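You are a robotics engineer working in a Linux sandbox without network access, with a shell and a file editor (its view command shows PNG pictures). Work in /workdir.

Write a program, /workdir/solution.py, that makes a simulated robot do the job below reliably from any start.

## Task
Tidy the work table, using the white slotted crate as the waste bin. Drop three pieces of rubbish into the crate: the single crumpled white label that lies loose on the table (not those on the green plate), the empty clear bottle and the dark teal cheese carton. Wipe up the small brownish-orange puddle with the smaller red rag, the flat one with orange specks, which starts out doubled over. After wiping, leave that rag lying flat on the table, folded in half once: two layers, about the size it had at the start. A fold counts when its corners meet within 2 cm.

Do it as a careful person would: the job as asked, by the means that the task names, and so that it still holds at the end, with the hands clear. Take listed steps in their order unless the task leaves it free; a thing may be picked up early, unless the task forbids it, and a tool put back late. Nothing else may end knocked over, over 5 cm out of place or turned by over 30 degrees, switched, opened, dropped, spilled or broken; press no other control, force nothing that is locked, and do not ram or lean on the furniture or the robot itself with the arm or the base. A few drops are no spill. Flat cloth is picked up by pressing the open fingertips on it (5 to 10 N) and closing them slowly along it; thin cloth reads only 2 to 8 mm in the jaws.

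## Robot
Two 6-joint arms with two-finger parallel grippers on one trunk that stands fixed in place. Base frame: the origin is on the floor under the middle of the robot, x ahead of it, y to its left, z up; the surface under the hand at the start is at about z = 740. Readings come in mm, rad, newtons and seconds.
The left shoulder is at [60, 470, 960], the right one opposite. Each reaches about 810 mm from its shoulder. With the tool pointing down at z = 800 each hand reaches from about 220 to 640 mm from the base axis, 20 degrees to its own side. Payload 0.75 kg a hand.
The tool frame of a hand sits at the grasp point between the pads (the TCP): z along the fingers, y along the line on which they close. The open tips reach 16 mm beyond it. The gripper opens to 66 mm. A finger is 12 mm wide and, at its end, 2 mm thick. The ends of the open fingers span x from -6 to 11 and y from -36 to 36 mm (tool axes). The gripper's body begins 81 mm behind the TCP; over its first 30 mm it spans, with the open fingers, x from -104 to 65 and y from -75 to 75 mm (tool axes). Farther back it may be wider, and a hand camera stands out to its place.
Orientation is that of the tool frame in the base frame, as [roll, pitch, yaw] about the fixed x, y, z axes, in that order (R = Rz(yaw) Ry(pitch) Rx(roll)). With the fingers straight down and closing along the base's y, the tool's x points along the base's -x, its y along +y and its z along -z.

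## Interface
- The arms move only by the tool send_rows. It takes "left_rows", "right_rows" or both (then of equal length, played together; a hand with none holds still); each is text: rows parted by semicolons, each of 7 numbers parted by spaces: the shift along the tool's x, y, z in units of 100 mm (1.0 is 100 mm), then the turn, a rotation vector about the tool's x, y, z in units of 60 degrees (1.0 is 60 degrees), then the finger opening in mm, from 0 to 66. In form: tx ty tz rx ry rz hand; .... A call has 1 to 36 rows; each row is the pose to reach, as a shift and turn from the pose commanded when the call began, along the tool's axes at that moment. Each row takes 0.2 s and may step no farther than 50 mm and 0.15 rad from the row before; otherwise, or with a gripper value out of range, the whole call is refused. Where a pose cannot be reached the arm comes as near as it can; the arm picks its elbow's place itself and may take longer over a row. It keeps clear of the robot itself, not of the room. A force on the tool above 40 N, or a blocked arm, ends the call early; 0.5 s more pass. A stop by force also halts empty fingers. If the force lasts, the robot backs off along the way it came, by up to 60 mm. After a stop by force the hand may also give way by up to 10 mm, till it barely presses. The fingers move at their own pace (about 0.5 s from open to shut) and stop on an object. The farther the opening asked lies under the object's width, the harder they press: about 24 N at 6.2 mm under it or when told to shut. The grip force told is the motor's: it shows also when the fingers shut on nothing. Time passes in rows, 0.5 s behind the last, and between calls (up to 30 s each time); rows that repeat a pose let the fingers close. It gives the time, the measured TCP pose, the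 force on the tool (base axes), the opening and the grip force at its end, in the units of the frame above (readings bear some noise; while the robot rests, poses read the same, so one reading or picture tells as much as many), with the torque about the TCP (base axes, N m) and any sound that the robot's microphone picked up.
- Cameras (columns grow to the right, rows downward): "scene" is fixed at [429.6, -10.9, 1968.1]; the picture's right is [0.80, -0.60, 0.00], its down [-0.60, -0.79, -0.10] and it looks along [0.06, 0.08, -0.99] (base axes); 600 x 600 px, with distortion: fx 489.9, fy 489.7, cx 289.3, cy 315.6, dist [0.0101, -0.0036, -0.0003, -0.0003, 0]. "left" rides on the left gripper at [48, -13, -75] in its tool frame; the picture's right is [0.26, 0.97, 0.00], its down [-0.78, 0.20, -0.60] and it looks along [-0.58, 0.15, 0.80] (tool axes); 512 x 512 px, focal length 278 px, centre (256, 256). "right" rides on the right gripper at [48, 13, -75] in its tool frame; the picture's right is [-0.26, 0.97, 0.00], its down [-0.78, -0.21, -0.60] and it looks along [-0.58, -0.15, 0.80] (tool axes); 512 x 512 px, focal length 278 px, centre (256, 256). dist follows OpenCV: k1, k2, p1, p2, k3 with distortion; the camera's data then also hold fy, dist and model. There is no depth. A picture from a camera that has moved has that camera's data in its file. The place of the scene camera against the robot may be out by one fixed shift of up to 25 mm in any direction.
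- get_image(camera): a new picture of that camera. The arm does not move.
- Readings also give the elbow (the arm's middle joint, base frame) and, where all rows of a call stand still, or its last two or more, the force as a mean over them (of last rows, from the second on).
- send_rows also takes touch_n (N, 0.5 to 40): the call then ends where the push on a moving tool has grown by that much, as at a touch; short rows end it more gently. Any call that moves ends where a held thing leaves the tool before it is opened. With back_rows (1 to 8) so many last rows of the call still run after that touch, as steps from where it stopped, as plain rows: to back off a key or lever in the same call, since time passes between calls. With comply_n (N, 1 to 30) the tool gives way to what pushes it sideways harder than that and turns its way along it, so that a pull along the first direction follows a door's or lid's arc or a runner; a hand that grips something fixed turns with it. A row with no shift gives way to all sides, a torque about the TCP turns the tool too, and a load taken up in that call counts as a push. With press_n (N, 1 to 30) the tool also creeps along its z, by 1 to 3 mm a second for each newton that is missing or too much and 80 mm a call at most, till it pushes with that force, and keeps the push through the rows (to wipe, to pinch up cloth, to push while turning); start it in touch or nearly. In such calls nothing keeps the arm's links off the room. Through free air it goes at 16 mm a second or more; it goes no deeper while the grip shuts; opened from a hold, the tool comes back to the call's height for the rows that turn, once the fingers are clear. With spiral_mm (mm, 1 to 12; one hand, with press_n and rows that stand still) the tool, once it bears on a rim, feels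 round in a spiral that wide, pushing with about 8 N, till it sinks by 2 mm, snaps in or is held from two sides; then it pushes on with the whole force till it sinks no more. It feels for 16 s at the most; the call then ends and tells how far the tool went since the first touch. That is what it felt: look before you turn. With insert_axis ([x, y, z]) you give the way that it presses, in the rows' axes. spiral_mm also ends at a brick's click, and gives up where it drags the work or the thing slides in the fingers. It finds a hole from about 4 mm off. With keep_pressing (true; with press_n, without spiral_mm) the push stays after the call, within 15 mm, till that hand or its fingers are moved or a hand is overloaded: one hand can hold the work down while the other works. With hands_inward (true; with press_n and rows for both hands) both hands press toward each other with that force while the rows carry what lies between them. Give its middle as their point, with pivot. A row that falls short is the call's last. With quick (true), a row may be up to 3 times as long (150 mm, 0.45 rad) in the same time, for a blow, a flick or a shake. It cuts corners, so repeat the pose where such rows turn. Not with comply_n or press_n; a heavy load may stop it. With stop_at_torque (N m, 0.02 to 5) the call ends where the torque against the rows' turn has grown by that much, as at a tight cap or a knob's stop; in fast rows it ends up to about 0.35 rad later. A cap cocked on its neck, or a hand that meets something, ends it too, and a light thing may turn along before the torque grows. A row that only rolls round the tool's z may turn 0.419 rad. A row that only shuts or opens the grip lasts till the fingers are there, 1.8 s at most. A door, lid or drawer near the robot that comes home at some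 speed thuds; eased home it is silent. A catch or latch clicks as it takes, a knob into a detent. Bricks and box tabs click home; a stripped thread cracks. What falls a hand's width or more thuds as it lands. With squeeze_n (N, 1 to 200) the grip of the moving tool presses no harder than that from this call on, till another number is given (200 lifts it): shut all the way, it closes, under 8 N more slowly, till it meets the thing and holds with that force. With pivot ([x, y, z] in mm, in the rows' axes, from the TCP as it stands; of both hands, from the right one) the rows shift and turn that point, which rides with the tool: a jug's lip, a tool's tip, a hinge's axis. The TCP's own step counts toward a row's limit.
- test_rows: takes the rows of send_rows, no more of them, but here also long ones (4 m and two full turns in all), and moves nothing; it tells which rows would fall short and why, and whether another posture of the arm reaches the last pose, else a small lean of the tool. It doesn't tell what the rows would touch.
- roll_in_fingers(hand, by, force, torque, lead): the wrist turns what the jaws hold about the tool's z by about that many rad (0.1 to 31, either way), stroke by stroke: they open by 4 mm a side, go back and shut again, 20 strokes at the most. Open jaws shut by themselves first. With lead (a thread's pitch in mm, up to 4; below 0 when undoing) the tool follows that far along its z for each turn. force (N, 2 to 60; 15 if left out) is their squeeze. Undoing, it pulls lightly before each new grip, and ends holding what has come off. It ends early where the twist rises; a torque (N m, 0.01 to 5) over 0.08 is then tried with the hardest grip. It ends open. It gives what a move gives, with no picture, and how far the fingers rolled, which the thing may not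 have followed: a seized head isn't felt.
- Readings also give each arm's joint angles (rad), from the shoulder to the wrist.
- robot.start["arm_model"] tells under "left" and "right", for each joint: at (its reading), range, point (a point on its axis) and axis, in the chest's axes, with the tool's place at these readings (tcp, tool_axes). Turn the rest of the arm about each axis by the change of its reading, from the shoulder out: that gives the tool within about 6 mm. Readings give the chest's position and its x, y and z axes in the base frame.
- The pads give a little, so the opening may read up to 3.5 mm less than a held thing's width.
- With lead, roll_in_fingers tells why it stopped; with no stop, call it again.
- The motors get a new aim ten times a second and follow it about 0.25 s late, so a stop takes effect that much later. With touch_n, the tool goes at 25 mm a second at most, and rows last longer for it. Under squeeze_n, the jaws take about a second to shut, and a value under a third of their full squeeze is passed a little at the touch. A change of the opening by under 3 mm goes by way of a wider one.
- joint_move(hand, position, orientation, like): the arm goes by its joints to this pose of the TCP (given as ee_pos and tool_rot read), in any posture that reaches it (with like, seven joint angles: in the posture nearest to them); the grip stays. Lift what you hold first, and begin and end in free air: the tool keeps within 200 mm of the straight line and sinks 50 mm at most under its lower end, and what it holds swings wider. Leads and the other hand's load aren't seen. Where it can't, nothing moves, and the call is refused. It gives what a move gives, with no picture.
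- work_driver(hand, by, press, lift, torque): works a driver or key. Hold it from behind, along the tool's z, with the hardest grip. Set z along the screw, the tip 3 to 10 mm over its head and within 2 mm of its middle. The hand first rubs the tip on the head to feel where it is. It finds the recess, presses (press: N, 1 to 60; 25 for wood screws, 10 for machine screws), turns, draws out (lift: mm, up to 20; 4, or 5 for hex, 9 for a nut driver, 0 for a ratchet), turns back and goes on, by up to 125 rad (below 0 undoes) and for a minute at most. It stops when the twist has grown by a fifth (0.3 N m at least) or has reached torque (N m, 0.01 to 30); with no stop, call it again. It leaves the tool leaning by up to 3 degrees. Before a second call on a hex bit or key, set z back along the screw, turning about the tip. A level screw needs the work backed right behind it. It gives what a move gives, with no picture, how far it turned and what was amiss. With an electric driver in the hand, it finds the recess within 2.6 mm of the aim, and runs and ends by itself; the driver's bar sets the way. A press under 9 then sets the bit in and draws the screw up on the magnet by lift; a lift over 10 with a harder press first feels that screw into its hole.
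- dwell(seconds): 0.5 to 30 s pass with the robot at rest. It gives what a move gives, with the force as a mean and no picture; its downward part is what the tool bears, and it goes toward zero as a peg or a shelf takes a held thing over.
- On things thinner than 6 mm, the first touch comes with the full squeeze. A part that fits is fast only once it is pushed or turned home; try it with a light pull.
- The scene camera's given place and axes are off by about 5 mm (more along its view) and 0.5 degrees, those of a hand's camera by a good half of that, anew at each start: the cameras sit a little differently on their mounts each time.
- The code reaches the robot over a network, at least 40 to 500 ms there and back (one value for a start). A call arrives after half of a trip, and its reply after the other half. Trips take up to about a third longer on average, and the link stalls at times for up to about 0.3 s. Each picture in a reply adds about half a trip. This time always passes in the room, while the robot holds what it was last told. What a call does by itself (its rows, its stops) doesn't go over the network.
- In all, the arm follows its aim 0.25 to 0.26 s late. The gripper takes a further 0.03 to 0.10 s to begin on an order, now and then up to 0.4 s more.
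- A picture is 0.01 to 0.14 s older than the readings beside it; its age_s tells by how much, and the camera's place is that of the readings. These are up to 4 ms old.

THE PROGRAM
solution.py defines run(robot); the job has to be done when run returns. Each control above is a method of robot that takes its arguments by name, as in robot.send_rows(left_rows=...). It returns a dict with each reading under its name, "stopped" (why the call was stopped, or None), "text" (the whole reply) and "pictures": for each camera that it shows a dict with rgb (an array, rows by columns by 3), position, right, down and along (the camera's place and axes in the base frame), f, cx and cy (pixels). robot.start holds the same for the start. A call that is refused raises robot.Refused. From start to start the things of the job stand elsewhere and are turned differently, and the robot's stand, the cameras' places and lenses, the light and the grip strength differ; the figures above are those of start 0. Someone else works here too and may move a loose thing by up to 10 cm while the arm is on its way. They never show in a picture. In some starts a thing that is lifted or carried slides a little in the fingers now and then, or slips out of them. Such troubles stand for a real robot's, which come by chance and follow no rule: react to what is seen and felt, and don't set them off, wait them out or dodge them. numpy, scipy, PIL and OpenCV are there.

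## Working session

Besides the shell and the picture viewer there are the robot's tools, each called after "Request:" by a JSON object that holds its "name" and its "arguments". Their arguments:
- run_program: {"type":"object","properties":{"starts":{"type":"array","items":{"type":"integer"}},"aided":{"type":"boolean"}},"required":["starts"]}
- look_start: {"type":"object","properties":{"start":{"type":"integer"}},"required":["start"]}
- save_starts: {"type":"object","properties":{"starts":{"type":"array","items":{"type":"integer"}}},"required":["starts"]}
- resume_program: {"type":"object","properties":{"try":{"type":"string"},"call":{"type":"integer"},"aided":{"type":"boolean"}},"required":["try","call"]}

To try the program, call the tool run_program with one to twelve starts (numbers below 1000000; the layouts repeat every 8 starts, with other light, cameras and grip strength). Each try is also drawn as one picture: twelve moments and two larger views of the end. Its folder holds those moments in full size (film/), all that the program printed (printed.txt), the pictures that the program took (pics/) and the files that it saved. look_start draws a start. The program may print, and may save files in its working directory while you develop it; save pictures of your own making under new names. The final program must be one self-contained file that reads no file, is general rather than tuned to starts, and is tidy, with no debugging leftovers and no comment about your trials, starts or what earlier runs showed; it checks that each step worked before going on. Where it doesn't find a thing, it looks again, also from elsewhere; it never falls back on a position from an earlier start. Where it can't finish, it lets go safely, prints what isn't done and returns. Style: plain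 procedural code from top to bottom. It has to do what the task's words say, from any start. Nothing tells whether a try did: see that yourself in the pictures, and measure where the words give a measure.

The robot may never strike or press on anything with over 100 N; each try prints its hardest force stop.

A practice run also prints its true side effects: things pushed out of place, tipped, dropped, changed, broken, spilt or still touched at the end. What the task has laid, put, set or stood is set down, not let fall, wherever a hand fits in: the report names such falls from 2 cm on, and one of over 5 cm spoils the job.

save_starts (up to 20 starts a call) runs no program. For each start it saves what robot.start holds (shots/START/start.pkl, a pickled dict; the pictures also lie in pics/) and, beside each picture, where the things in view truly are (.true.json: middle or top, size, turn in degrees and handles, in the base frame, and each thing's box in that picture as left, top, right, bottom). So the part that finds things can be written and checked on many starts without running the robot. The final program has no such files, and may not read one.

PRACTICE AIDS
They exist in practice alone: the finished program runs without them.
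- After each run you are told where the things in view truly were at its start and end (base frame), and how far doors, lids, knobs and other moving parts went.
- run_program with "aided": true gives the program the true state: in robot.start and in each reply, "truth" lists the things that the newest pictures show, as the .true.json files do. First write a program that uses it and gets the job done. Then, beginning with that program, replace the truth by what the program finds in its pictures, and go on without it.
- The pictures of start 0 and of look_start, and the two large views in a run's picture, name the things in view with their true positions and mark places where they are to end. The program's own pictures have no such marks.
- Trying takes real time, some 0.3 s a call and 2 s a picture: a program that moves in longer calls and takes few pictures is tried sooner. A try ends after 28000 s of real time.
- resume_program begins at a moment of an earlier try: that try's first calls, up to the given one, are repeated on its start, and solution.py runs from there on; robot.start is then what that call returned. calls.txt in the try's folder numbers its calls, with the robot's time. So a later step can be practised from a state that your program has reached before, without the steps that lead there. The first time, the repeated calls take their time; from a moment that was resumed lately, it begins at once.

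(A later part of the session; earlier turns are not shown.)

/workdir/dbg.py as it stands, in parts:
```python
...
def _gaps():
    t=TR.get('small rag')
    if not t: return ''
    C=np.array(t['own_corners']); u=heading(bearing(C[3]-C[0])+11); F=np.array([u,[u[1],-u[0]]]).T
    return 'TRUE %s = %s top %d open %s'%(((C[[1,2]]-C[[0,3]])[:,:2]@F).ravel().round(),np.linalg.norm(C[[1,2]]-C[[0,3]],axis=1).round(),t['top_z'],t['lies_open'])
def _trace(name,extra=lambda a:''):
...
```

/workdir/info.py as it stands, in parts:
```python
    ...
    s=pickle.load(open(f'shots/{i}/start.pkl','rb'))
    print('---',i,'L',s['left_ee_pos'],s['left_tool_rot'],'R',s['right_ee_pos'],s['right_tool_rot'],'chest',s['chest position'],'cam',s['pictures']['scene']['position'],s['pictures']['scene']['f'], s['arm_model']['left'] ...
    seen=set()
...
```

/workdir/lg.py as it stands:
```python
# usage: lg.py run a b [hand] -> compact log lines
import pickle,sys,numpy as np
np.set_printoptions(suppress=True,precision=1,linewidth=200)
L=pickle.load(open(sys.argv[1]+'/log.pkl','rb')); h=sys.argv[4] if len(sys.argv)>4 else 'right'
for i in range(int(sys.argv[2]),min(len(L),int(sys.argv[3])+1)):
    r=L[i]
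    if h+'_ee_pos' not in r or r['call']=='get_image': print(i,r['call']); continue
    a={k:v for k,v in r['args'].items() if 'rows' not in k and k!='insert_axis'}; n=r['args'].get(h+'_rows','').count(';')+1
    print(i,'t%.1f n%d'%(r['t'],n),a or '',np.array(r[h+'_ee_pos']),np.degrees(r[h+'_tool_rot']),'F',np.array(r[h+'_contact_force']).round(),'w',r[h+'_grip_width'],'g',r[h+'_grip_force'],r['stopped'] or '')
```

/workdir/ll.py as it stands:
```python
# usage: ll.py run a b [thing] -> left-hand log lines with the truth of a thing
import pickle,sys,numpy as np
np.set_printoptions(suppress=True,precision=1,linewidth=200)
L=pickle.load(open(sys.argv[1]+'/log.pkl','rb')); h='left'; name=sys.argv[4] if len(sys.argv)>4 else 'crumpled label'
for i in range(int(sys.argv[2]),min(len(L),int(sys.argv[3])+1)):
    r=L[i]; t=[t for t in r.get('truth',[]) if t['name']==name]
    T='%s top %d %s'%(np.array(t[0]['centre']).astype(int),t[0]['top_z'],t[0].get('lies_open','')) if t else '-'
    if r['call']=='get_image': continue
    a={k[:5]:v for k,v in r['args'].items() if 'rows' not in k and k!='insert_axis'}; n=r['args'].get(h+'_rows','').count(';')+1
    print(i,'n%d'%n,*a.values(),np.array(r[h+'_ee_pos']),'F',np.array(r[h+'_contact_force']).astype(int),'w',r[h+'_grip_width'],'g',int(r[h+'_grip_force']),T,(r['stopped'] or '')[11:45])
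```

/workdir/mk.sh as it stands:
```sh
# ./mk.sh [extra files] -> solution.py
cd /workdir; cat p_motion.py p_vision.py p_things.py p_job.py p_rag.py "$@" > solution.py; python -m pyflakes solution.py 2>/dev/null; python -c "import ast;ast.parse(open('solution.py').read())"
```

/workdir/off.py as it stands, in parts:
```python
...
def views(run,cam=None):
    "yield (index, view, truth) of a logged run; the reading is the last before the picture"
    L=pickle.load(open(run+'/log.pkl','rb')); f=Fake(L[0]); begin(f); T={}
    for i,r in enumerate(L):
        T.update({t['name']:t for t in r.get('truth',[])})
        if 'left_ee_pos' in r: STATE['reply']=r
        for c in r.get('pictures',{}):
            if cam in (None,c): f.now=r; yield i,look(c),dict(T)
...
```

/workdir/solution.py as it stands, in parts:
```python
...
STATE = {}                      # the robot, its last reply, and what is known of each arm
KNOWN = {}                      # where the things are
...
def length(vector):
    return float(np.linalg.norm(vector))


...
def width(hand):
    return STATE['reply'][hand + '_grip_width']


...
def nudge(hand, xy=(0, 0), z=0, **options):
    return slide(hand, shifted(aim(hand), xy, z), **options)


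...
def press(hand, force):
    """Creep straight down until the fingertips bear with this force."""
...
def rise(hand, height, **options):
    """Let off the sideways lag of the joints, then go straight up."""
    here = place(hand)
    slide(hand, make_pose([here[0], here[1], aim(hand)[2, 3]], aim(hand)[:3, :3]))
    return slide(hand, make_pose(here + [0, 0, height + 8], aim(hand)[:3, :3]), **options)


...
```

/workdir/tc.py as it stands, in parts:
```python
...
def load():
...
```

Request:
{"name": "run_program", "arguments": {"starts": [31,33,34,35], "aided": true}}

```text
start 31: the program ran to its end; ended at 268 s after 157 calls; force stops 0; side effects: none; picture: runs/026_start31/film.png
truly, at the start (base frame, mm): crumpled label middle [360.0, 200.0, 742.0], its own corners [[342.0, 220.0, 740.0], [338.0, 183.0, 742.0], [378.0, 180.0, 742.0], [382.0, 216.0, 740.0]], 100% lying open; slotted crate middle [760.0, 337.0, 812.0], turned -150.0 degrees; empty bottle middle [445.0, 132.0, 817.0], turned 116.0 degrees; cheese carton middle [320.0, 100.0, 757.0], turned -90.0 degrees; small rag middle [380.0, -20.0, 742.0], its own corners [[278.0, -24.0, 740.0], [300.0, -20.0, 743.0], [465.0, -64.0, 744.0], [446.0, -92.0, 740.0]], 69% lying open; white work table top [587.0, -84.0, 740.0], turned -90.0 degrees; bottle cap middle [445.0, 132.0, 888.0], turned 116.0 degrees; glue cap middle [461.0, -271.0, 753.0], turned -57.0 degrees; paper label middle [526.0, -175.0, 750.0], its own corners [[505.0, -192.0, 756.0], [510.0, -153.0, 756.0], [548.0, -157.0, 746.0], [543.0, -197.0, 745.0]], 100% lying open; paper label middle [542.0, -142.0, 751.0], its own corners [[557.0, -165.0, 745.0], [565.0, -126.0, 748.0], [528.0, -120.0, 762.0],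 [518.0, -157.0, 753.0]], 100% lying open; paper label middle [540.0, -152.0, 751.0], its own corners [[516.0, -141.0, 761.0], [552.0, -126.0, 752.0], [566.0, -163.0, 746.0], [528.0, -177.0, 749.0]], 100% lying open; paper label middle [537.0, -206.0, 748.0], its own corners [[516.0, -188.0, 753.0], [520.0, -228.0, 753.0], [559.0, -224.0, 746.0], [554.0, -184.0, 743.0]], 100% lying open; paper label middle [545.0, -219.0, 748.0], its own corners [[521.0, -204.0, 751.0], [531.0, -243.0, 753.0], [569.0, -233.0, 746.0], [559.0, -194.0, 745.0]], 100% lying open; paper label middle [554.0, -193.0, 745.0], its own corners [[566.0, -219.0, 744.0], [529.0, -205.0, 750.0], [543.0, -168.0, 746.0], [580.0, -182.0, 743.0]], 100% lying open; paper label middle [565.0, -163.0, 745.0], its own corners [[575.0, -189.0, 744.0], [591.0, -152.0, 744.0], [554.0, -137.0, 749.0], [539.0, -174.0, 748.0]], 100% lying open; paper label middle [567.0, -169.0, 746.0], its own corners [[545.0, -187.0, 746.0], [585.0, -191.0, 744.0], [589.0, -151.0, 745.0], [549.0, -148.0, 749.0]], 100% lying open
truly, at the end (base frame, mm): crumpled label middle [773.0, 399.0, 748.0], its own corners [[792.0, 418.0, 747.0], [755.0, 419.0, 750.0], [756.0, 381.0, 751.0], [787.0, 380.0, 746.0]], 87% lying open; slotted crate middle [760.0, 337.0, 812.0], turned -150.0 degrees; empty bottle middle [663.0, 414.0, 822.0], turned 153.0 degrees; cheese carton middle [786.0, 223.0, 762.0], turned -26.0 degrees; small rag middle [331.0, -228.0, 743.0], its own corners [[233.0, -228.0, 740.0], [245.0, -230.0, 743.0], [406.0, -287.0, 744.0], [398.0, -290.0, 740.0]], 59% lying open; white work table top [587.0, -84.0, 740.0], turned -90.0 degrees; large rag middle [320.0, -520.0, 751.0], its own corners [[279.0, -423.0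, 740.0], [336.0, -616.0, 740.0], [389.0, -596.0, 740.0], [337.0, -421.0, 740.0]], 43% lying open; paper strip middle [551.0, -431.0, 740.0], its own corners [[562.0, -424.0, 741.0], [522.0, -434.0, 740.0], [524.0, -441.0, 740.0], [578.0, -431.0, 741.0]], 100% lying open; bottle cap middle [663.0, 414.0, 893.0], turned 153.0 degrees; glue cap middle [461.0, -271.0, 753.0], turned -57.0 degrees
TRUE [12. -0.  7. -4.] = [13.  9.] top 760 open 0.59 calls 158 cpu 26

start 33: the program ran to its end; ended at 444 s after 240 calls; force stops 0; side effects: spoilt label on the floor; picture: runs/026_start33/film.png
truly, at the start (base frame, mm): crumpled label middle [360.0, 250.0, 742.0], its own corners [[342.0, 270.0, 740.0], [338.0, 233.0, 742.0], [378.0, 230.0, 742.0], [382.0, 266.0, 740.0]], 100% lying open; slotted crate middle [785.0, 295.0, 812.0], turned -91.0 degrees; empty bottle middle [426.0, 203.0, 817.0], turned -29.0 degrees; cheese carton middle [320.0, 150.0, 757.0], turned -90.0 degrees; small rag middle [380.0, 30.0, 742.0], its own corners [[278.0, 26.0, 740.0], [300.0, 30.0, 743.0], [465.0, -14.0, 744.0], [446.0, -42.0, 740.0]], 69% lying open; white work table top [587.0, -34.0, 740.0], turned -90.0 degrees; bottle cap middle [426.0, 203.0, 888.0], turned -29.0 degrees; glue cap middle [461.0, -221.0, 753.0], turned -57.0 degrees; paper label middle [526.0, -125.0, 750.0], its own corners [[505.0, -142.0, 756.0], [510.0, -103.0, 756.0], [548.0, -107.0, 746.0], [543.0, -147.0, 745.0]], 100% lying open; paper label middle [542.0, -92.0, 751.0], its own corners [[557.0, -115.0, 745.0], [565.0, -76.0, 748.0], [528.0, -70.0, 762.0], [518.0, -107.0, 753.0]], 100% lying open; paper label middle [540.0, -102.0, 751.0], its own corners [[516.0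, -91.0, 761.0], [552.0, -76.0, 752.0], [566.0, -113.0, 746.0], [528.0, -127.0, 749.0]], 100% lying open; paper label middle [537.0, -156.0, 748.0], its own corners [[516.0, -138.0, 753.0], [520.0, -178.0, 753.0], [559.0, -174.0, 746.0], [554.0, -134.0, 743.0]], 100% lying open; paper label middle [545.0, -169.0, 748.0], its own corners [[521.0, -154.0, 751.0], [531.0, -193.0, 753.0], [569.0, -183.0, 746.0], [559.0, -144.0, 745.0]], 100% lying open; paper label middle [554.0, -143.0, 745.0], its own corners [[566.0, -169.0, 744.0], [529.0, -155.0, 750.0], [543.0, -118.0, 746.0], [580.0, -132.0, 743.0]], 100% lying open; paper label middle [565.0, -113.0, 745.0], its own corners [[575.0, -139.0, 744.0], [591.0, -102.0, 744.0], [554.0, -87.0, 749.0], [539.0, -124.0, 748.0]], 100% lying open; paper label middle [581.0, -65.0, 750.0], its own corners [[608.0, -57.0, 750.0], [573.0, -39.0, 759.0], [554.0, -73.0, 751.0], [589.0, -91.0, 743.0]], 100% lying open
truly, at the end (base frame, mm): slotted crate middle [787.0, 294.0, 812.0], turned -90.0 degrees; empty bottle middle [648.0, 358.0, 822.0], turned -3.0 degrees; cheese carton middle [668.0, 201.0, 762.0], turned -1.0 degrees; small rag middle [340.0, -522.0, 768.0], its own corners [[281.0, -534.0, 749.0], [341.0, -536.0, 753.0], [359.0, -554.0, 759.0], [295.0, -464.0, 755.0]], 44% lying open; white work table top [587.0, -34.0, 740.0], turned -90.0 degrees; large rag middle [319.0, -470.0, 749.0], its own corners [[280.0, -373.0, 740.0], [336.0, -570.0, 740.0], [389.0, -546.0, 740.0], [337.0, -370.0, 740.0]], 47% lying open; paper strip middle [551.0, -381.0, 740.0], its own corners [[562.0, -374.0, 741.0], [522.0, -384.0, 740.0], [524.0, -391.0, 740.0], [578.0, -381.0, 741.0]], 100% lying open; bottle cap middle [648.0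, 358.0, 893.0], turned -3.0 degrees; glue cap middle [461.0, -221.0, 753.0], turned -57.0 degrees
Not done: binning the label: there is no room to take the label
Not done: folding the rag: the small rag was not found again
TRUE [ -2.  59. -91.  63.] = [ 59. 110.] top 789 open 0.44 calls 241 cpu 36

start 34: the program ran to its end; ended at 353 s after 209 calls; force stops 0; side effects: none; picture: runs/026_start34/film.png
truly, at the start (base frame, mm): crumpled label middle [360.0, 250.0, 742.0], its own corners [[342.0, 270.0, 740.0], [338.0, 234.0, 742.0], [378.0, 230.0, 742.0], [382.0, 266.0, 740.0]], 100% lying open; slotted crate middle [751.0, 270.0, 812.0], turned 91.0 degrees; empty bottle middle [428.0, 197.0, 817.0], turned -171.0 degrees; cheese carton middle [320.0, 150.0, 757.0], turned -90.0 degrees; small rag middle [380.0, 30.0, 742.0], its own corners [[278.0, 26.0, 740.0], [300.0, 30.0, 743.0], [465.0, -14.0, 744.0], [446.0, -42.0, 740.0]], 69% lying open; white work table top [588.0, -33.0, 740.0], turned -90.0 degrees; bottle cap middle [428.0, 197.0, 888.0], turned -171.0 degrees; glue cap middle [461.0, -221.0, 753.0], turned -56.0 degrees; paper label middle [526.0, -125.0, 750.0], its own corners [[505.0, -142.0, 756.0], [510.0, -102.0, 756.0], [548.0, -107.0, 746.0], [543.0, -147.0, 745.0]], 100% lying open; paper label middle [542.0, -91.0, 751.0], its own corners [[557.0, -115.0, 745.0], [565.0, -76.0, 748.0], [528.0, -69.0, 762.0], [518.0, -107.0, 753.0]], 100% lying open; paper label middle [540.0, -101.0, 751.0], its own corners [[516.0, -91.0, 761.0], [552.0, -76.0, 752.0], [566.0, -112.0, 746.0], [528.0, -127.0, 749.0]], 100% lying open; paper label middle [537.0, -156.0, 748.0], its own corners [[516.0, -138.0, 753.0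], [520.0, -178.0, 753.0], [559.0, -173.0, 746.0], [554.0, -134.0, 743.0]], 100% lying open; paper label middle [545.0, -168.0, 748.0], its own corners [[521.0, -154.0, 751.0], [531.0, -192.0, 753.0], [569.0, -183.0, 746.0], [559.0, -144.0, 745.0]], 100% lying open; paper label middle [554.0, -143.0, 745.0], its own corners [[566.0, -169.0, 744.0], [529.0, -155.0, 750.0], [543.0, -117.0, 746.0], [580.0, -132.0, 743.0]], 100% lying open; paper label middle [565.0, -113.0, 745.0], its own corners [[575.0, -139.0, 744.0], [591.0, -102.0, 744.0], [554.0, -87.0, 749.0], [539.0, -124.0, 748.0]], 100% lying open; paper label middle [567.0, -119.0, 746.0], its own corners [[545.0, -137.0, 746.0], [585.0, -141.0, 744.0], [589.0, -101.0, 745.0], [549.0, -98.0, 749.0]], 100% lying open
truly, at the end (base frame, mm): crumpled label middle [691.0, 212.0, 751.0], its own corners [[717.0, 218.0, 750.0], [693.0, 234.0, 756.0], [667.0, 207.0, 759.0], [694.0, 186.0, 745.0]], 86% lying open; slotted crate middle [751.0, 270.0, 812.0], turned 91.0 degrees; empty bottle middle [679.0, 286.0, 769.0], turned -128.0 degrees; cheese carton middle [630.0, 183.0, 763.0], turned 158.0 degrees; small rag middle [327.0, -170.0, 745.0], its own corners [[231.0, -166.0, 742.0], [242.0, -162.0, 742.0], [401.0, -229.0, 744.0], [391.0, -238.0, 740.0]], 57% lying open; white work table top [588.0, -33.0, 740.0], turned -90.0 degrees; large rag middle [320.0, -470.0, 751.0], its own corners [[279.0, -373.0, 740.0], [336.0, -566.0, 740.0], [389.0, -545.0, 740.0], [337.0, -370.0, 740.0]], 43% lying open; paper strip middle [551.0, -381.0, 740.0], its own corners [[562.0, -374.0, 741.0], [522.0, -384.0, 740.0], [524.0, -390.0, 740.0], [578.0, -381.0, 741.0]], 100% lying open; glue cap middle [461.0, -221.0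, 753.0], turned -56.0 degrees
TRUE [ 10.  -6.   8. -11.] = [12. 14.] top 766 open 0.57 calls 210 cpu 34

start 35: the program ran to its end; ended at 270 s after 153 calls; force stops 0; side effects: none; picture: runs/026_start35/film.png
truly, at the start (base frame, mm): crumpled label middle [360.0, 200.0, 742.0], its own corners [[342.0, 220.0, 740.0], [338.0, 183.0, 742.0], [378.0, 180.0, 742.0], [382.0, 216.0, 740.0]], 100% lying open; slotted crate middle [751.0, 328.0, 812.0], turned -99.0 degrees; empty bottle middle [443.0, 228.0, 817.0], turned -32.0 degrees; cheese carton middle [320.0, 100.0, 757.0], turned -90.0 degrees; small rag middle [380.0, -20.0, 742.0], its own corners [[278.0, -24.0, 740.0], [300.0, -20.0, 743.0], [465.0, -64.0, 744.0], [446.0, -92.0, 740.0]], 69% lying open; white work table top [587.0, -84.0, 740.0], turned -90.0 degrees; bottle cap middle [443.0, 228.0, 888.0], turned -32.0 degrees; glue cap middle [461.0, -271.0, 753.0], turned -57.0 degrees; paper label middle [526.0, -175.0, 750.0], its own corners [[505.0, -192.0, 756.0], [510.0, -153.0, 756.0], [548.0, -157.0, 746.0], [543.0, -197.0, 745.0]], 100% lying open; paper label middle [542.0, -142.0, 751.0], its own corners [[557.0, -165.0, 745.0], [565.0, -126.0, 748.0], [528.0, -120.0, 762.0], [518.0, -157.0, 753.0]], 100% lying open; paper label middle [540.0, -152.0, 751.0], its own corners [[516.0, -141.0, 761.0], [552.0, -126.0, 752.0], [566.0, -163.0, 746.0], [528.0, -177.0, 749.0]], 100% lying open; paper label middle [537.0, -206.0, 748.0], its own corners [[516.0, -188.0, 753.0], [520.0, -228.0, 753.0], [559.0, -224.0, 746.0], [554.0, -184.0, 743.0]], 100% lying open; paper label middle [545.0, -219.0, 748.0], its own corners [[521.0, -204.0, 751.0], [531.0, -243.0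, 753.0], [569.0, -233.0, 746.0], [559.0, -194.0, 745.0]], 100% lying open; paper label middle [565.0, -163.0, 745.0], its own corners [[575.0, -189.0, 744.0], [591.0, -152.0, 744.0], [554.0, -137.0, 749.0], [539.0, -174.0, 748.0]], 100% lying open; paper label middle [554.0, -193.0, 745.0], its own corners [[566.0, -219.0, 744.0], [529.0, -205.0, 750.0], [543.0, -168.0, 746.0], [580.0, -182.0, 743.0]], 100% lying open; paper label middle [581.0, -115.0, 750.0], its own corners [[608.0, -107.0, 750.0], [573.0, -89.0, 759.0], [554.0, -123.0, 751.0], [589.0, -141.0, 743.0]], 100% lying open
truly, at the end (base frame, mm): crumpled label middle [671.0, 366.0, 751.0], its own corners [[668.0, 354.0, 748.0], [688.0, 368.0, 749.0], [660.0, 378.0, 749.0], [670.0, 373.0, 765.0]], 37% lying open; slotted crate middle [751.0, 328.0, 812.0], turned -99.0 degrees; empty bottle middle [619.0, 273.0, 822.0], turned -18.0 degrees; cheese carton middle [790.0, 261.0, 762.0], turned -5.0 degrees; small rag middle [330.0, -227.0, 743.0], its own corners [[233.0, -229.0, 742.0], [245.0, -231.0, 744.0], [406.0, -287.0, 744.0], [397.0, -290.0, 740.0]], 59% lying open; white work table top [587.0, -84.0, 740.0], turned -90.0 degrees; large rag middle [320.0, -520.0, 751.0], its own corners [[279.0, -423.0, 740.0], [336.0, -616.0, 740.0], [389.0, -596.0, 740.0], [337.0, -421.0, 740.0]], 43% lying open; paper strip middle [551.0, -431.0, 740.0], its own corners [[562.0, -424.0, 741.0], [522.0, -434.0, 740.0], [524.0, -441.0, 740.0], [578.0, -431.0, 741.0]], 100% lying open; glue cap middle [461.0, -271.0, 753.0], turned -57.0 degrees; bottle cap middle [619.0, 273.0, 893.0], turned -18.0 degrees
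TRUE [12.  0.  8. -4.] = [12. 10.] top 758 open 0.59 calls 154 cpu 26
```

```bash
cd /workdir; grep -vE "crate_has_moved|lower\(|level\(" runs/026_start33/note.txt | cut -c1-140 | awk '/find_bottle/&&n++>0{s=1} /find_rag/{s=0} !s' | sed -n '5,60p'; echo == 34; grep -E "marks|shut\(right|pull_upper|land" runs/026_start34/note.txt | cut -c1-130
```

```text
21 t38 seek(left find_bottle) -> {middle=[429.  201.8] long=30.0 short=29.2 angle=90.0 z=897.0} [426 203 817]
27 t48 seek(left find_label) -> {middle=[363. 246.] long=49.1 short=41.0 angle=176.1 z=743.0} [360 250 742]
27 t48 best_grip(left label) -> P[360. 253. 754.] z[ 21. -42. -88.] 60.9612835987902 
31 t56 label_shift() -> [-2.5  3. ] 
  ! 37 stopped in row 7 (left hand): the held thing left the tool; the commanded pose is now the 
40 t82 shut(left 6) -> None at [367.2 252.7 756.3] w 2.4 g 5.4
40 t82 take_label(left) -> arr at [367.2 252.7 756.3] w 2.4 g 5.4
43 t87 pose_in_crate(left) -> P[752. 300. 766.] z[ 65. -16. -74.] 
52 t112 put_in_crate(left label) -> True [-646 -454  772]
54 t114 crate_has_gained() -> False 
58 t119 seek(left find_label) -> {middle=[460.6 191.2] long=36.4 short=11.7 angle=51.8 z=743.0} [-569  113   14]
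113 t216 seek(right find_rag) -> {middle=[384.4  24.8] long=212.8 short=98.8 angle=349.0 z=743.0} [380  30 742]
117 t219 calibrate(right) -> None [ 0.7  1.8 -0. ] [0.3 0.1 1.7]
121 t229 seek(right find_puddle) -> {middle=[ 342.8 -113.2] long=52.5 short=45.0 angle=90.0 z=740.0} 
123 t232 seek(right find_rag) -> {middle=[375.2  28. ] long=212.0 short=97.9 angle=348.2 z=743.0} [380  30 742]
123 t232 best_grip(right rag) -> P[375.   2. 756.] z[   0.    0. -100.] 24 
127 t237 drift() -> [-2.  -2.5] 
132 t244 drift() -> [-0.5 -0.5] 
132 t244 land(right) -> True 
138 t257 still_wet(right) -> None 
140 t259 seek(right find_rag) -> {middle=[ 327.5 -174.6] long=210.1 short=96.8 angle=346.0 z=743.0} [ 331 -169  742]
140 t259 fold_marks() -> seen [22. 37.] TRUE [ 21.  -8.  14. -30.] = [22. 34.] top 751 open 0.67
144 t266 drift() -> [-0.5  1. ] 
150 t276 drift() -> [-1.5  2.5] 
150 t276 land(right) -> True 
151 t285 shut(right 3) -> None at [ 315.3 -166.2  757.9] w 1.4 g 0.1
155 t292 pull_upper_layer(right) -> 0 TRUE [ 21.  -4.  18. -32.] = [21. 37.] top 752 open 0.66
157 t296 seek(right find_rag) -> {middle=[ 328.3 -176.2] long=210.1 short=95.9 angle=346.9 z=743.0} [ 332 -171  742]
157 t296 marks_now() -> seen [21. 38.] TRUE [ 21.  -4.  18. -32.] = [21. 37.] top 752 open 0.66
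161 t306 drift() -> [-1.5  1.5] 
167 t316 drift() -> [-2.5  2.5] 
167 t316 land(right) -> True 
168 t324 shut(right 3) -> None at [ 316.2 -169.6  757.7] w 0.0 g 14.2
172 t331 pull_upper_layer(right) -> 0 TRUE [ 21.  -2.  18. -30.] = [21. 35.] top 751 open 0.65
174 t334 seek(right find_rag) -> {middle=[ 328.8 -177.2] long=209.6 short=94.8 angle=348.2 z=743.0} [ 332 -173  742]
174 t334 marks_now() -> seen [20. 38.] TRUE [ 21.  -2.  18. -30.] = [21. 35.] top 751 open 0.65
178 t344 drift() -> [-2.  1.] 
184 t354 drift() -> [-3.  2.] 
184 t354 land(right) -> True 
185 t358 shut(right 3) -> None at [ 315.4 -174.7  758.1] w 1.7 g 33.4
194 t370 pull_upper_layer(right) -> 1 TRUE [ 17.  -9.  24. -27.] = [19. 38.] top 757 open 0.6
196 t373 seek(right find_rag) -> {middle=[ 313.3 -188.5] long=209.2 short=88.5 angle=1.5 z=743.0} [ 316 -187  744]
196 t373 marks_now() -> seen [19. 30.] TRUE [ 17.  -9.  24. -27.] = [19. 38.] top 757 open 0.6
200 t384 drift() -> [0.5 0. ] 
206 t394 drift() -> [1. 1.] 
206 t394 land(right) -> True 
207 t398 shut(right 3) -> None at [ 327.3 -185.6  758. ] w 0.0 g 25.5
211 t406 pull_upper_layer(right) -> 0 TRUE [ 12.  65. -31.  43.] = [80. 90.] top 953 open 0.26
235 t438 seek(right find_rag) -> None [ 366 -449  956]
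== 34
124 t206 land(right) -> True 
132 t219 fold_marks() -> seen [22. 34.] TRUE [ 21.  -9.  14. -30.] = [23. 34.] top 751 open 0.68
150 t247 land(right) -> True 
151 t251 shut(right 3) -> None at [ 314.2 -160.3  758.9] w 0.0 g 26.2
155 t258 pull_upper_layer(right) -> 0 TRUE [ 18.  -6.  17. -30.] = [19. 35.] top 752 open 0.65
157 t260 marks_now() -> seen [19. 35.] TRUE [ 18.  -6.  17. -30.] = [19. 35.] top 752 open 0.65
179 t296 land(right) -> True 
180 t300 shut(right 3) -> None at [ 315.1 -164.7  759.1] w 1.8 g 30.8
184 t306 pull_upper_layer(right) -> 2 TRUE [ 19.  -6.  17. -28.] = [20. 34.] top 754 open 0.65
186 t309 marks_now() -> seen [20. 35.] TRUE [ 19.  -6.  17. -28.] = [20. 34.] top 754 open 0.65
196 t328 land(right) -> True 
197 t332 shut(right 3) -> None at [ 343.9 -174.4  759.1] w 1.3 g 25.2
206 t343 pull_upper_layer(right) -> 1 TRUE [ 10.  -6.   8. -11.] = [12. 14.] top 766 open 0.57
208 t347 marks_now() -> seen [12.  9.] TRUE [ 10.  -6.   8. -11.] = [12. 14.] top 766 open 0.57
```

```bash
cd /workdir && python3 ll.py runs/026_start33 34 52; python3 fp.py runs/026_start33 runs/026_start34 | cut -c1-120; python3 lg.py runs/026_start33 204 211 | cut -c1-125;  python3 lg.py runs/026_start33 149 151 | cut -c1-125; python3 lg.py runs/026_start33 166 168 | cut -c1-125; python3 lg.py runs/026_start33 183 186 | cut -c1-125
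```

```text
34 n4 [357.8 255.9 778.7] F [-7  5  6] w 61.0 g 0 [360 250 742] top 744 1.0 
35 n8 6 [358.6 254.8 756.8] F [-7  6  7] w 61.0 g 0 [360 250 742] top 744 1.0 
36 n8 6 [361.2 254.3 756.7] F [-8  7 15] w 60.5 g 0 [360 250 742] top 744 1.0 
37 n11 6 [365.3 255.8 756.7] F [-2  0  0] w 11.3 g 0 [361 255 748] top 759 0.18 row 7 (left hand): the held thing 
38 n8 6 [367.5 254.  756.5] F [-1  3 10] w 12.0 g 0 [361 256 746] top 757 0.18 
39 n8 6 [367.5 254.  756.4] F [-4  4 10] w 12.0 g 0 [361 256 746] top 757 0.18 
40 n11 6 [367.2 252.7 756.3] F [-10   7  24] w 2.4 g 5 [362 254 748] top 759 0.16 
41 n1 [367.2 252.6 756.3] F [-19  15  24] w 2.4 g 4 [362 254 748] top 759 0.16 
42 n5 [365.4 254.5 788.6] F [ 7 -3 -9] w 1.9 g 2 [361 256 780] top 791 0.12 
43 n8 [364.  253.3 964.9] F [ 2  0 -9] w 1.9 g 3 [362 256 956] top 968 0.12 
44 n20 [766.6 291.8 975.5] F [-25   5  -1] w 1.9 g 3 [773 285 980] top 994 0.1 
46 n11 [750.1 297.3 792. ] F [ 1 -1  4] w 1.9 g 3 [757 290 794] top 808 0.08 
47 n8 3 [747.4 298.  763.1] F [-24   6   6] w 1.9 g 3 [754 291 765] top 780 0.15 
48 n8 3 [750.  297.3 763. ] F [-22   5  10] w 1.9 g 2 [757 290 765] top 780 0.08 
49 n9 [750.6 298.5 763.2] F [4 0 0] w 30.2 g 0 [981 179 767] top 778 0.23 
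50 n3 [750.8 299.4 763.2] F [4 0 0] w 48.0 g 0 [558 129 913] top 930 0.36 
51 n6 [747.7 299.5 781. ] F [16 -4 -8] w 48.0 g 0 [ 540 -445  779] top 792 0.4 
52 n11 [770.3 294.2 948.9] F [ 0  0 -8] w 48.0 g 0 [-646 -454  772] top 783 0.47 
026_start33 151 at [92. 33.] w 1.4 path 
     shut [ 2.  3.  3.  7.  4. -1.  0.  1.] z [0. 3. 4. 0.] top 752.0
     pull [ 2.  3.  3.  7.  4. -1.  0.  1.] z [0. 3. 4. 0.] top 752.0
     free [ 0.  2.  1.  6.  4. -1.  0.  1.] z [0. 3. 4. 0.] top 752.0
026_start33 168 at [94. 35.] w 0.0 path 
     shut [ 2. -0.  2.  5.  1. -0.  1. -0.] z [0. 3. 4. 0.] top 758.0
     pull [ 2. -0.  2.  5.  1. -0.  1. -0.] z [0. 3. 4. 0.] top 758.0
     free [ 1.  3.  0.  5.  0.  1.  1. -0.] z [0. 3. 4. 0.] top 751.0
026_start33 185 at [93. 38.] w 1.7 path -2,4,9 -6,6,10 -8,10,8 -10,12,7
     shut [ 6. 14.  8.  9.  0.  0.  0.  0.] z [ 9. 15.  4.  0.] top 756.0
     pull [ 3. 40.  2. 30. -9. -8. -8. -5.] z [ 5.  9. 11.  0.] top 759.0
     free [  5.  49.  -1.  37. -12.  -6.  -9.  -3.] z [ 2.  3. 10.  0.] top 757.0
026_start33 207 at [114.  28.] w 0.0 path 
     shut [-1. -0. -0.  2. -2.  5.  2.  1.] z [ 1.  2. 14.  0.] top 756.0
     pull [-1. -0. -0.  2. -2.  5.  2.  1.] z [ 1.  2. 14.  0.] top 756.0
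     free [  45.  -35.   91.  -12.  -79.  -36.  -80. -108.] z [ 73. 119. 149.  76.] top 953.0
026_start34 151 at [93. 37.] w 0.0 path 
     shut [3. 3. 5. 7. 2. 1. 0. 0.] z [3. 4. 4. 0.] top 756.0
     pull [3. 3. 5. 7. 2. 1. 0. 0.] z [3. 4. 4. 0.] top 756.0
     free [ 4.  6.  2.  8.  2.  1. -1.  0.] z [2. 3. 4. 0.] top 752.0
026_start34 180 at [93. 39.] w 1.8 path 
     shut [ 3.  6.  6.  7.  1.  1.  1. -0.] z [ 9. 11.  4.  0.] top 757.0
     pull [ 3.  6.  6.  7.  1.  1.  1. -0.] z [ 9. 11.  4.  0.] top 757.0
     free [ 1.  7.  2.  6.  1. -0.  1. -1.] z [4. 4. 4. 0.] top 754.0
026_start34 197 at [121.  41.] w 1.3 path -5,5,8 -7,9,10 -9,12,8 -11,15,7
     shut [-2. -3.  0.  2. -1.  9. -2.  6.] z [2. 4. 5. 0.] top 755.0
     pull [-1. -2. -9.  5. -9. 20. -2.  6.] z [1. 2. 5. 0.] top 765.0
     free [ -1.  -2. -10.  -2. -11.  24.  -2.   6.] z [2. 2. 4. 0.] top 766.0
204 t391.3 n8 {'press_n': 3} [ 325.4 -187.9  758.3] [-178.5    1.6  175.2] F [-7. -7. 11.] w 19.7 g 0.0 
205 t393.6 n8 {'press_n': 3} [ 325.8 -187.6  758.4] [-178.6    1.6  175.2] F [-5. -5.  8.] w 19.7 g 0.0 
206 get_image
207 t398.1 n11 {'press_n': 3} [ 327.3 -185.6  758. ] [-179.     2.   175.1] F [-6. -6. 10.] w 0.0 g 25.5 
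208 t400.6 n5  [ 327.4 -185.7  758.3] [-179.    2.  175.] F [1. 2. 0.] w 7.7 g 0.0 
209 t401.5 n1  [ 327.6 -185.4  758. ] [-178.8    1.8  175.1] F [-10. -14.  13.] w 7.4 g 0.0 
210 t403.2 n5  [ 322.  -189.8  789.4] [-176.9    0.4  175. ] F [ -2.  -2. -10.] w 8.2 g 0.0 
211 t405.5 n8  [ 325.9 -186.5  967.6] [-176.9    0.4  175.1] F [-0.  0. -8.] w 8.2 g 0.1 
149 t276.1 n8 {'press_n': 3} [ 314.  -167.2  759. ] [-174.6    1.6  177.9] F [-5. -6.  9.] w 19.2 g 0.1 
150 get_image
151 t284.9 n11 {'press_n': 3} [ 315.3 -166.2  757.9] [-174.7    1.7  177.5] F [-4. -5. 10.] w 1.4 g 0.1 
166 t315.6 n8 {'press_n': 3} [ 314.9 -171.8  758.7] [-176.4    1.5  179.9] F [-4. -6.  9.] w 19.4 g 0.0 
167 get_image
168 t323.7 n11 {'press_n': 3} [ 316.2 -169.6  757.7] [-176.7    2.1  179.8] F [-3. -2. 10.] w 0.0 g 14.2 
183 t354.3 n8 {'press_n': 3} [ 313.9 -176.6  758.4] [-178.4    1.8 -178.6] F [-5. -7. 10.] w 19.4 g 0.2 
184 get_image
185 t358.1 n11 {'press_n': 3} [ 315.4 -174.7  758.1] [-178.7    1.9 -178.7] F [ -9. -10.   8.] w 1.7 g 33.4 
186 t359.1 n1  [ 315.9 -174.   758.1] [-178.5    1.7 -178.7] F [-10. -14.  14.] w 1.7 g 33.2 
```

```bash
cd /workdir && cat > lt.py <<'E'
# usage: lt.py run... -> table of label pinches
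import pickle,sys,numpy as np
from scipy.spatial.transform import Rotation as R
np.set_printoptions(suppress=True,precision=0,linewidth=200)
for run in sys.argv[1:]:
    L=pickle.load(open(run+'/log.pkl','rb')); T=None; S=[]
    for r in L:
        for t in r.get('truth',[]):
            if t['name']=='crumpled label': T=t
        S.append(T)
    row=lambda r,k:float(r['args'].get('left_rows','99').split(';')[k].split()[-1])
    for i,r in enumerate(L):
        if 'press_n' in r['args'] and row(r,-1)==0 and 30<row(r,0)<66 and S[i-1]:
            j=i; st=[]
            while 'press_n' in L[j]['args'] or L[j]['call']=='get_image':
                if L[j].get('stopped'): st.append('%s@%.0f'%(L[j]['stopped'].split(': ')[1][4:9],L[j]['left_grip_width']))
                j+=1
            k=j
            while k<len(L)-6 and (L[k]['call']=='get_image' or row(L[k],-1)<8): k+=1
            p=L[i-1] if L[i-1]['call']!='get_image' else L[i-2]; A=R.from_euler('xyz',p['left_tool_rot']).as_matrix(); tip=np.array(p['left_ee_pos'])+16*A[:,2]
            off=(tip-S[i-1]['centre'])[:2]; y=A[:2,1]/np.linalg.norm(A[:2,1])
            print(run[5:].replace('_start',':').ljust(7),'dir %3d lean %2d roll %2d open %d off %3d %3d'%(np.degrees(np.arctan2(y[1],y[0]))%180,np.degrees(np.arcsin(A[2,0])),np.degrees(np.arcsin(A[2,1])),p['left_grip_width'],off@y,off@[y[1],-y[0]]),
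              'dt %2d w %.1f g %2d flat %.2f | carry w %.1f g %2d flat %.2f'%(L[j-1]['t']-p['t'],L[j-1]['left_grip_width'],L[j-1]['left_grip_force'],S[j-1]['lies_open'],L[k-1].get('left_grip_width',-1),L[k-1].get('left_grip_force',-1),S[k-1]['lies_open']),
              'moved',int(np.linalg.norm(np.subtract(S[min(k+3,len(L)-1)]['centre'],S[k-1]['centre']))),*st)
E
python3 lt.py $(ls -d runs/02[0-6]_* | grep -v -E "021|024")
```

```text
020:8   dir 145 lean 16 roll  0 open 59 off   7  15 dt  7 w 6.7 g  3 flat 0.73 | carry w 1.4 g 25 flat 0.67 moved 6
022:4   dir  15 lean  4 roll  1 open 58 off  -3   1 dt  6 w 1.1 g 27 flat 0.44 | carry w 0.7 g 26 flat 0.44 moved 7
022:5   dir 172 lean  1 roll  1 open 55 off   2   9 dt  6 w 0.7 g 33 flat 0.30 | carry w 0.4 g 33 flat 0.30 moved 1571
022:6   dir  26 lean 27 roll  1 open 61 off  -1  -6 dt  3 w 1.3 g 28 flat 0.21 | carry w 1.3 g 28 flat 0.25 moved 12
022:7   dir  26 lean 24 roll  6 open 60 off -13  -7 dt  3 w 1.1 g 24 flat 0.92 | carry w 0.9 g 25 flat 0.39 moved 24
023:18  dir  22 lean 23 roll -2 open 61 off  10 -10 dt  4 w 0.0 g 13 flat 0.99 | carry w 0.0 g 13 flat 0.99 moved 15
023:18  dir  16 lean 31 roll -1 open 60 off  10 -15 dt  4 w 1.8 g 24 flat 0.24 | carry w 1.8 g 23 flat 0.24 moved 23
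023:20  dir  14 lean  4 roll  1 open 59 off   0   0 dt 10 w 0.0 g 25 flat 0.48 | carry w 0.0 g 25 flat 0.48 moved 0 held @32
023:20  dir 102 lean  0 roll  0 open 39 off   7   1 dt  8 w 4.8 g  5 flat 0.31 | carry w 1.6 g 33 flat 0.23 moved 2
023:21  dir 172 lean  1 roll  2 open 55 off   3   9 dt 18 w 0.0 g 17 flat 0.19 | carry w 0.0 g 17 flat 0.19 moved 37 held @14 held @4
023:21  dir 120 lean  2 roll  0 open 41 off   2  -7 dt  3 w 0.0 g 16 flat 0.23 | carry w 0.0 g 16 flat 0.23 moved 0
023:21  dir 120 lean  2 roll  0 open 41 off   3   0 dt  8 w 2.6 g  8 flat 0.10 | carry w 2.0 g  7 flat 0.08 moved 8
023:24  dir 135 lean 15 roll  0 open 55 off   2   6 dt  3 w 1.1 g 32 flat 0.42 | carry w 0.7 g 31 flat 0.39 moved 27
025:25  dir  30 lean 28 roll  1 open 60 off  -5  -7 dt  4 w 0.7 g 23 flat 0.40 | carry w 0.7 g 23 flat 0.40 moved 5
025:27  dir 131 lean 13 roll  2 open 56 off   4   9 dt  3 w 1.5 g 27 flat 0.56 | carry w 1.5 g 27 flat 0.56 moved 14
025:30  dir  26 lean 31 roll  2 open 60 off  -6 -10 dt  4 w 1.5 g 28 flat 0.24 | carry w 1.5 g 29 flat 0.25 moved 16
025:30  dir  29 lean 31 roll  2 open 46 off  -7 -12 dt 14 w 1.5 g  3 flat 0.52 | carry w 1.5 g  2 flat 0.31 moved 504 held @12
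025:31  dir 146 lean  0 roll  6 open 58 off  -9   6 dt  8 w 0.0 g 14 flat 0.99 | carry w 0.0 g 14 flat 0.99 moved 1001
026:31  dir   9 lean 29 roll  4 open 57 off -10  -5 dt  4 w 0.8 g 31 flat 0.93 | carry w 0.8 g 31 flat 0.45 moved 21
026:33  dir  26 lean 28 roll  0 open 60 off  -2  -4 dt 16 w 2.4 g  5 flat 0.16 | carry w 1.9 g  2 flat 0.08 moved 1588 held @11
026:34  dir   8 lean 28 roll -2 open 60 off   9 -16 dt  4 w 1.0 g 30 flat 0.91 | carry w 0.8 g 29 flat 0.76 moved 24
026:35  dir 119 lean 16 roll  2 open 55 off   6   7 dt  4 w 1.5 g 31 flat 0.28 | carry w 1.5 g 30 flat 0.17 moved 5
```

```bash
cd /workdir
sed -n '31,38p' runs/026_start33/calls.txt | cut -c1-110
cat > mkres.py <<'E'
# usage: mkres.py body.py run:k [run:k ...] -> solution.py that restores the program's state after call k (picked by the resumed time)
import pickle,sys,os,numpy as np
S={}
for a in sys.argv[2:]:
    run,k=a.split(':'); k=int(k); L=pickle.load(open('runs/'+run+'/log.pkl','rb')); arms={}
    for h in('left','right'):
        arms[h]={q:np.array(v).tolist() for q,v in L[k+1]['arms'][h].items()}
        arms[h]['shoulder']=np.add(L[0]['chest position'],L[0]['arm_model'][h]['point'][1]).tolist()
        g=[float(r['args'][h+'_rows'].split()[-1]) for r in L[:k+1] if h+'_rows' in r['args']]; arms[h]['grip']=g[-1] if g else 66
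    S[L[k]['t']]=(a,arms)
head='''

SAVED=%r
def restore(robot):
    tag,arms=SAVED[min(SAVED,key=lambda t:abs(t-robot.start['t']))]
    STATE.update(robot=robot,reply=robot.start,white={}); KNOWN['binned']=[]
    for h,a in arms.items(): STATE[h]=dict({q:np.array(v) for q,v in a.items()},grip=a['grip'],brightest=0)
    return tag
'''%S
open('/tmp/head.py','w').write(head); os.system('./mk.sh dbg.py /tmp/head.py '+sys.argv[1])
E
cat > x_lab.py <<'E'


def lab(): t=TR.get('crumpled label'); return 'w%.1f g%d flat%.2f top%d'%(width('left'),STATE['reply']['left_grip_force'],t['lies_open'],t['top_z']-740)
def _run(robot):
    tag=restore(robot); h='left'; out=[tag]
    ok=nudge(h,grip=0,rows=8,hold=3); out+=[ok,lab()]
    if not ok: nudge(h,grip=0,rows=1,hold=2); out+=[lab()]
    rise(h,25,step=12); out+=[lab()]
    press(h,3); c=np.array(TR['crumpled label']['centre']); STATE[h]['grip']=width(h)
    nudge(h,grip=30,rows=8,hold=1); nudge(h,grip=48,rows=3); rise(h,30); nudge(h,rows=5)
    print(*out,'moved',int(length(TR['crumpled label']['centre']-c)))
E
python3 mkres.py x_lab.py 026_start33:36
```

```text
31 56.4 s get_image
32 58.0 s send_rows
33 59.1 s send_rows
34 60.6 s send_rows
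35 62.9 s send_rows
36 65.3 s send_rows
37 68.3 s send_rows
38 70.8 s send_rows
```

Request:
{"name": "resume_program", "arguments": {"try": "026_start33", "call": 36, "aided": true}}

```text
start 33: the program ran to its end; ended at 97 s after 13 calls; force stops 0; side effects: none; picture: runs/027_start33/film.png
truly, at the start (base frame, mm): crumpled label middle [360.0, 250.0, 742.0], its own corners [[342.0, 270.0, 740.0], [338.0, 233.0, 742.0], [378.0, 230.0, 742.0], [382.0, 266.0, 740.0]], 100% lying open; slotted crate middle [785.0, 295.0, 812.0], turned -91.0 degrees; empty bottle middle [426.0, 203.0, 817.0], turned -29.0 degrees; cheese carton middle [320.0, 150.0, 757.0], turned -90.0 degrees; small rag middle [380.0, 30.0, 742.0], its own corners [[278.0, 26.0, 740.0], [300.0, 30.0, 743.0], [465.0, -14.0, 744.0], [446.0, -42.0, 740.0]], 69% lying open; white work table top [587.0, -34.0, 740.0], turned -90.0 degrees; bottle cap middle [426.0, 203.0, 888.0], turned -29.0 degrees; glue cap middle [461.0, -221.0, 753.0], turned -57.0 degrees; paper label middle [526.0, -125.0, 750.0], its own corners [[505.0, -142.0, 756.0], [510.0, -103.0, 756.0], [548.0, -107.0, 746.0], [543.0, -147.0, 745.0]], 100% lying open; paper label middle [542.0, -92.0, 751.0], its own corners [[557.0, -115.0, 745.0], [565.0, -76.0, 748.0], [528.0, -70.0, 762.0], [518.0, -107.0, 753.0]], 100% lying open; paper label middle [540.0, -102.0, 751.0], its own corners [[516.0, -91.0, 761.0], [552.0, -76.0, 752.0], [566.0, -113.0, 746.0], [528.0, -127.0, 749.0]], 100% lying open; paper label middle [537.0, -156.0, 748.0], its own corners [[516.0, -138.0, 753.0], [520.0, -178.0, 753.0], [559.0, -174.0, 746.0], [554.0, -134.0, 743.0]], 100% lying open; paper label middle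 [545.0, -169.0, 748.0], its own corners [[521.0, -154.0, 751.0], [531.0, -193.0, 753.0], [569.0, -183.0, 746.0], [559.0, -144.0, 745.0]], 100% lying open; paper label middle [554.0, -143.0, 745.0], its own corners [[566.0, -169.0, 744.0], [529.0, -155.0, 750.0], [543.0, -118.0, 746.0], [580.0, -132.0, 743.0]], 100% lying open; paper label middle [565.0, -113.0, 745.0], its own corners [[575.0, -139.0, 744.0], [591.0, -102.0, 744.0], [554.0, -87.0, 749.0], [539.0, -124.0, 748.0]], 100% lying open; paper label middle [581.0, -65.0, 750.0], its own corners [[608.0, -57.0, 750.0], [573.0, -39.0, 759.0], [554.0, -73.0, 751.0], [589.0, -91.0, 743.0]], 100% lying open
truly, at the end (base frame, mm): crumpled label middle [356.0, 258.0, 748.0], its own corners [[336.0, 261.0, 742.0], [363.0, 246.0, 742.0], [353.0, 264.0, 761.0], [363.0, 259.0, 740.0]], 35% lying open; slotted crate middle [785.0, 295.0, 812.0], turned -91.0 degrees; empty bottle middle [426.0, 203.0, 817.0], turned -29.0 degrees; cheese carton middle [320.0, 150.0, 757.0], turned -90.0 degrees; small rag middle [380.0, 30.0, 742.0], its own corners [[278.0, 26.0, 740.0], [300.0, 30.0, 743.0], [465.0, -14.0, 744.0], [446.0, -42.0, 740.0]], 69% lying open; white work table top [587.0, -34.0, 740.0], turned -90.0 degrees; bottle cap middle [426.0, 203.0, 888.0], turned -29.0 degrees; large rag middle [320.0, -470.0, 751.0], its own corners [[279.0, -373.0, 740.0], [336.0, -566.0, 740.0], [389.0, -546.0, 740.0], [337.0, -371.0, 740.0]], 43% lying open; paper label middle [581.0, -65.0, 750.0], its own corners [[608.0, -57.0, 750.0], [573.0, -39.0, 759.0], [554.0, -73.0, 751.0], [589.0, -91.0, 743.0]], 100% lying open; paper label middle [542.0, -92.0, 751.0], its own corners [[557.0, -115.0, 745.0], [565.0, -76.0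, 748.0], [528.0, -70.0, 762.0], [518.0, -107.0, 753.0]], 100% lying open; paper label middle [540.0, -102.0, 751.0], its own corners [[516.0, -91.0, 761.0], [552.0, -76.0, 752.0], [566.0, -113.0, 746.0], [528.0, -127.0, 749.0]], 100% lying open; paper label middle [585.0, -75.0, 749.0], its own corners [[605.0, -56.0, 751.0], [604.0, -95.0, 744.0], [564.0, -94.0, 746.0], [566.0, -55.0, 754.0]], 100% lying open; paper strip middle [551.0, -381.0, 740.0], its own corners [[562.0, -374.0, 741.0], [522.0, -384.0, 740.0], [524.0, -391.0, 740.0], [578.0, -381.0, 741.0]], 100% lying open; paper label middle [612.0, -61.0, 750.0], its own corners [[607.0, -35.0, 758.0], [584.0, -66.0, 749.0], [616.0, -89.0, 744.0], [640.0, -57.0, 752.0]], 100% lying open; paper label middle [526.0, -125.0, 750.0], its own corners [[505.0, -142.0, 756.0], [510.0, -103.0, 756.0], [548.0, -107.0, 746.0], [543.0, -147.0, 745.0]], 100% lying open; paper label middle [604.0, -86.0, 745.0], its own corners [[578.0, -75.0, 747.0], [593.0, -112.0, 743.0], [630.0, -97.0, 743.0], [615.0, -61.0, 750.0]], 100% lying open
026_start33:36 True w6.7 g5 flat0.36 top24 w1.2 g31 flat0.30 top59 moved 4
TRUE [ 21.  -8.  13. -31.] = [23. 34.] top 751 open 0.69 calls 14 cpu 0
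```

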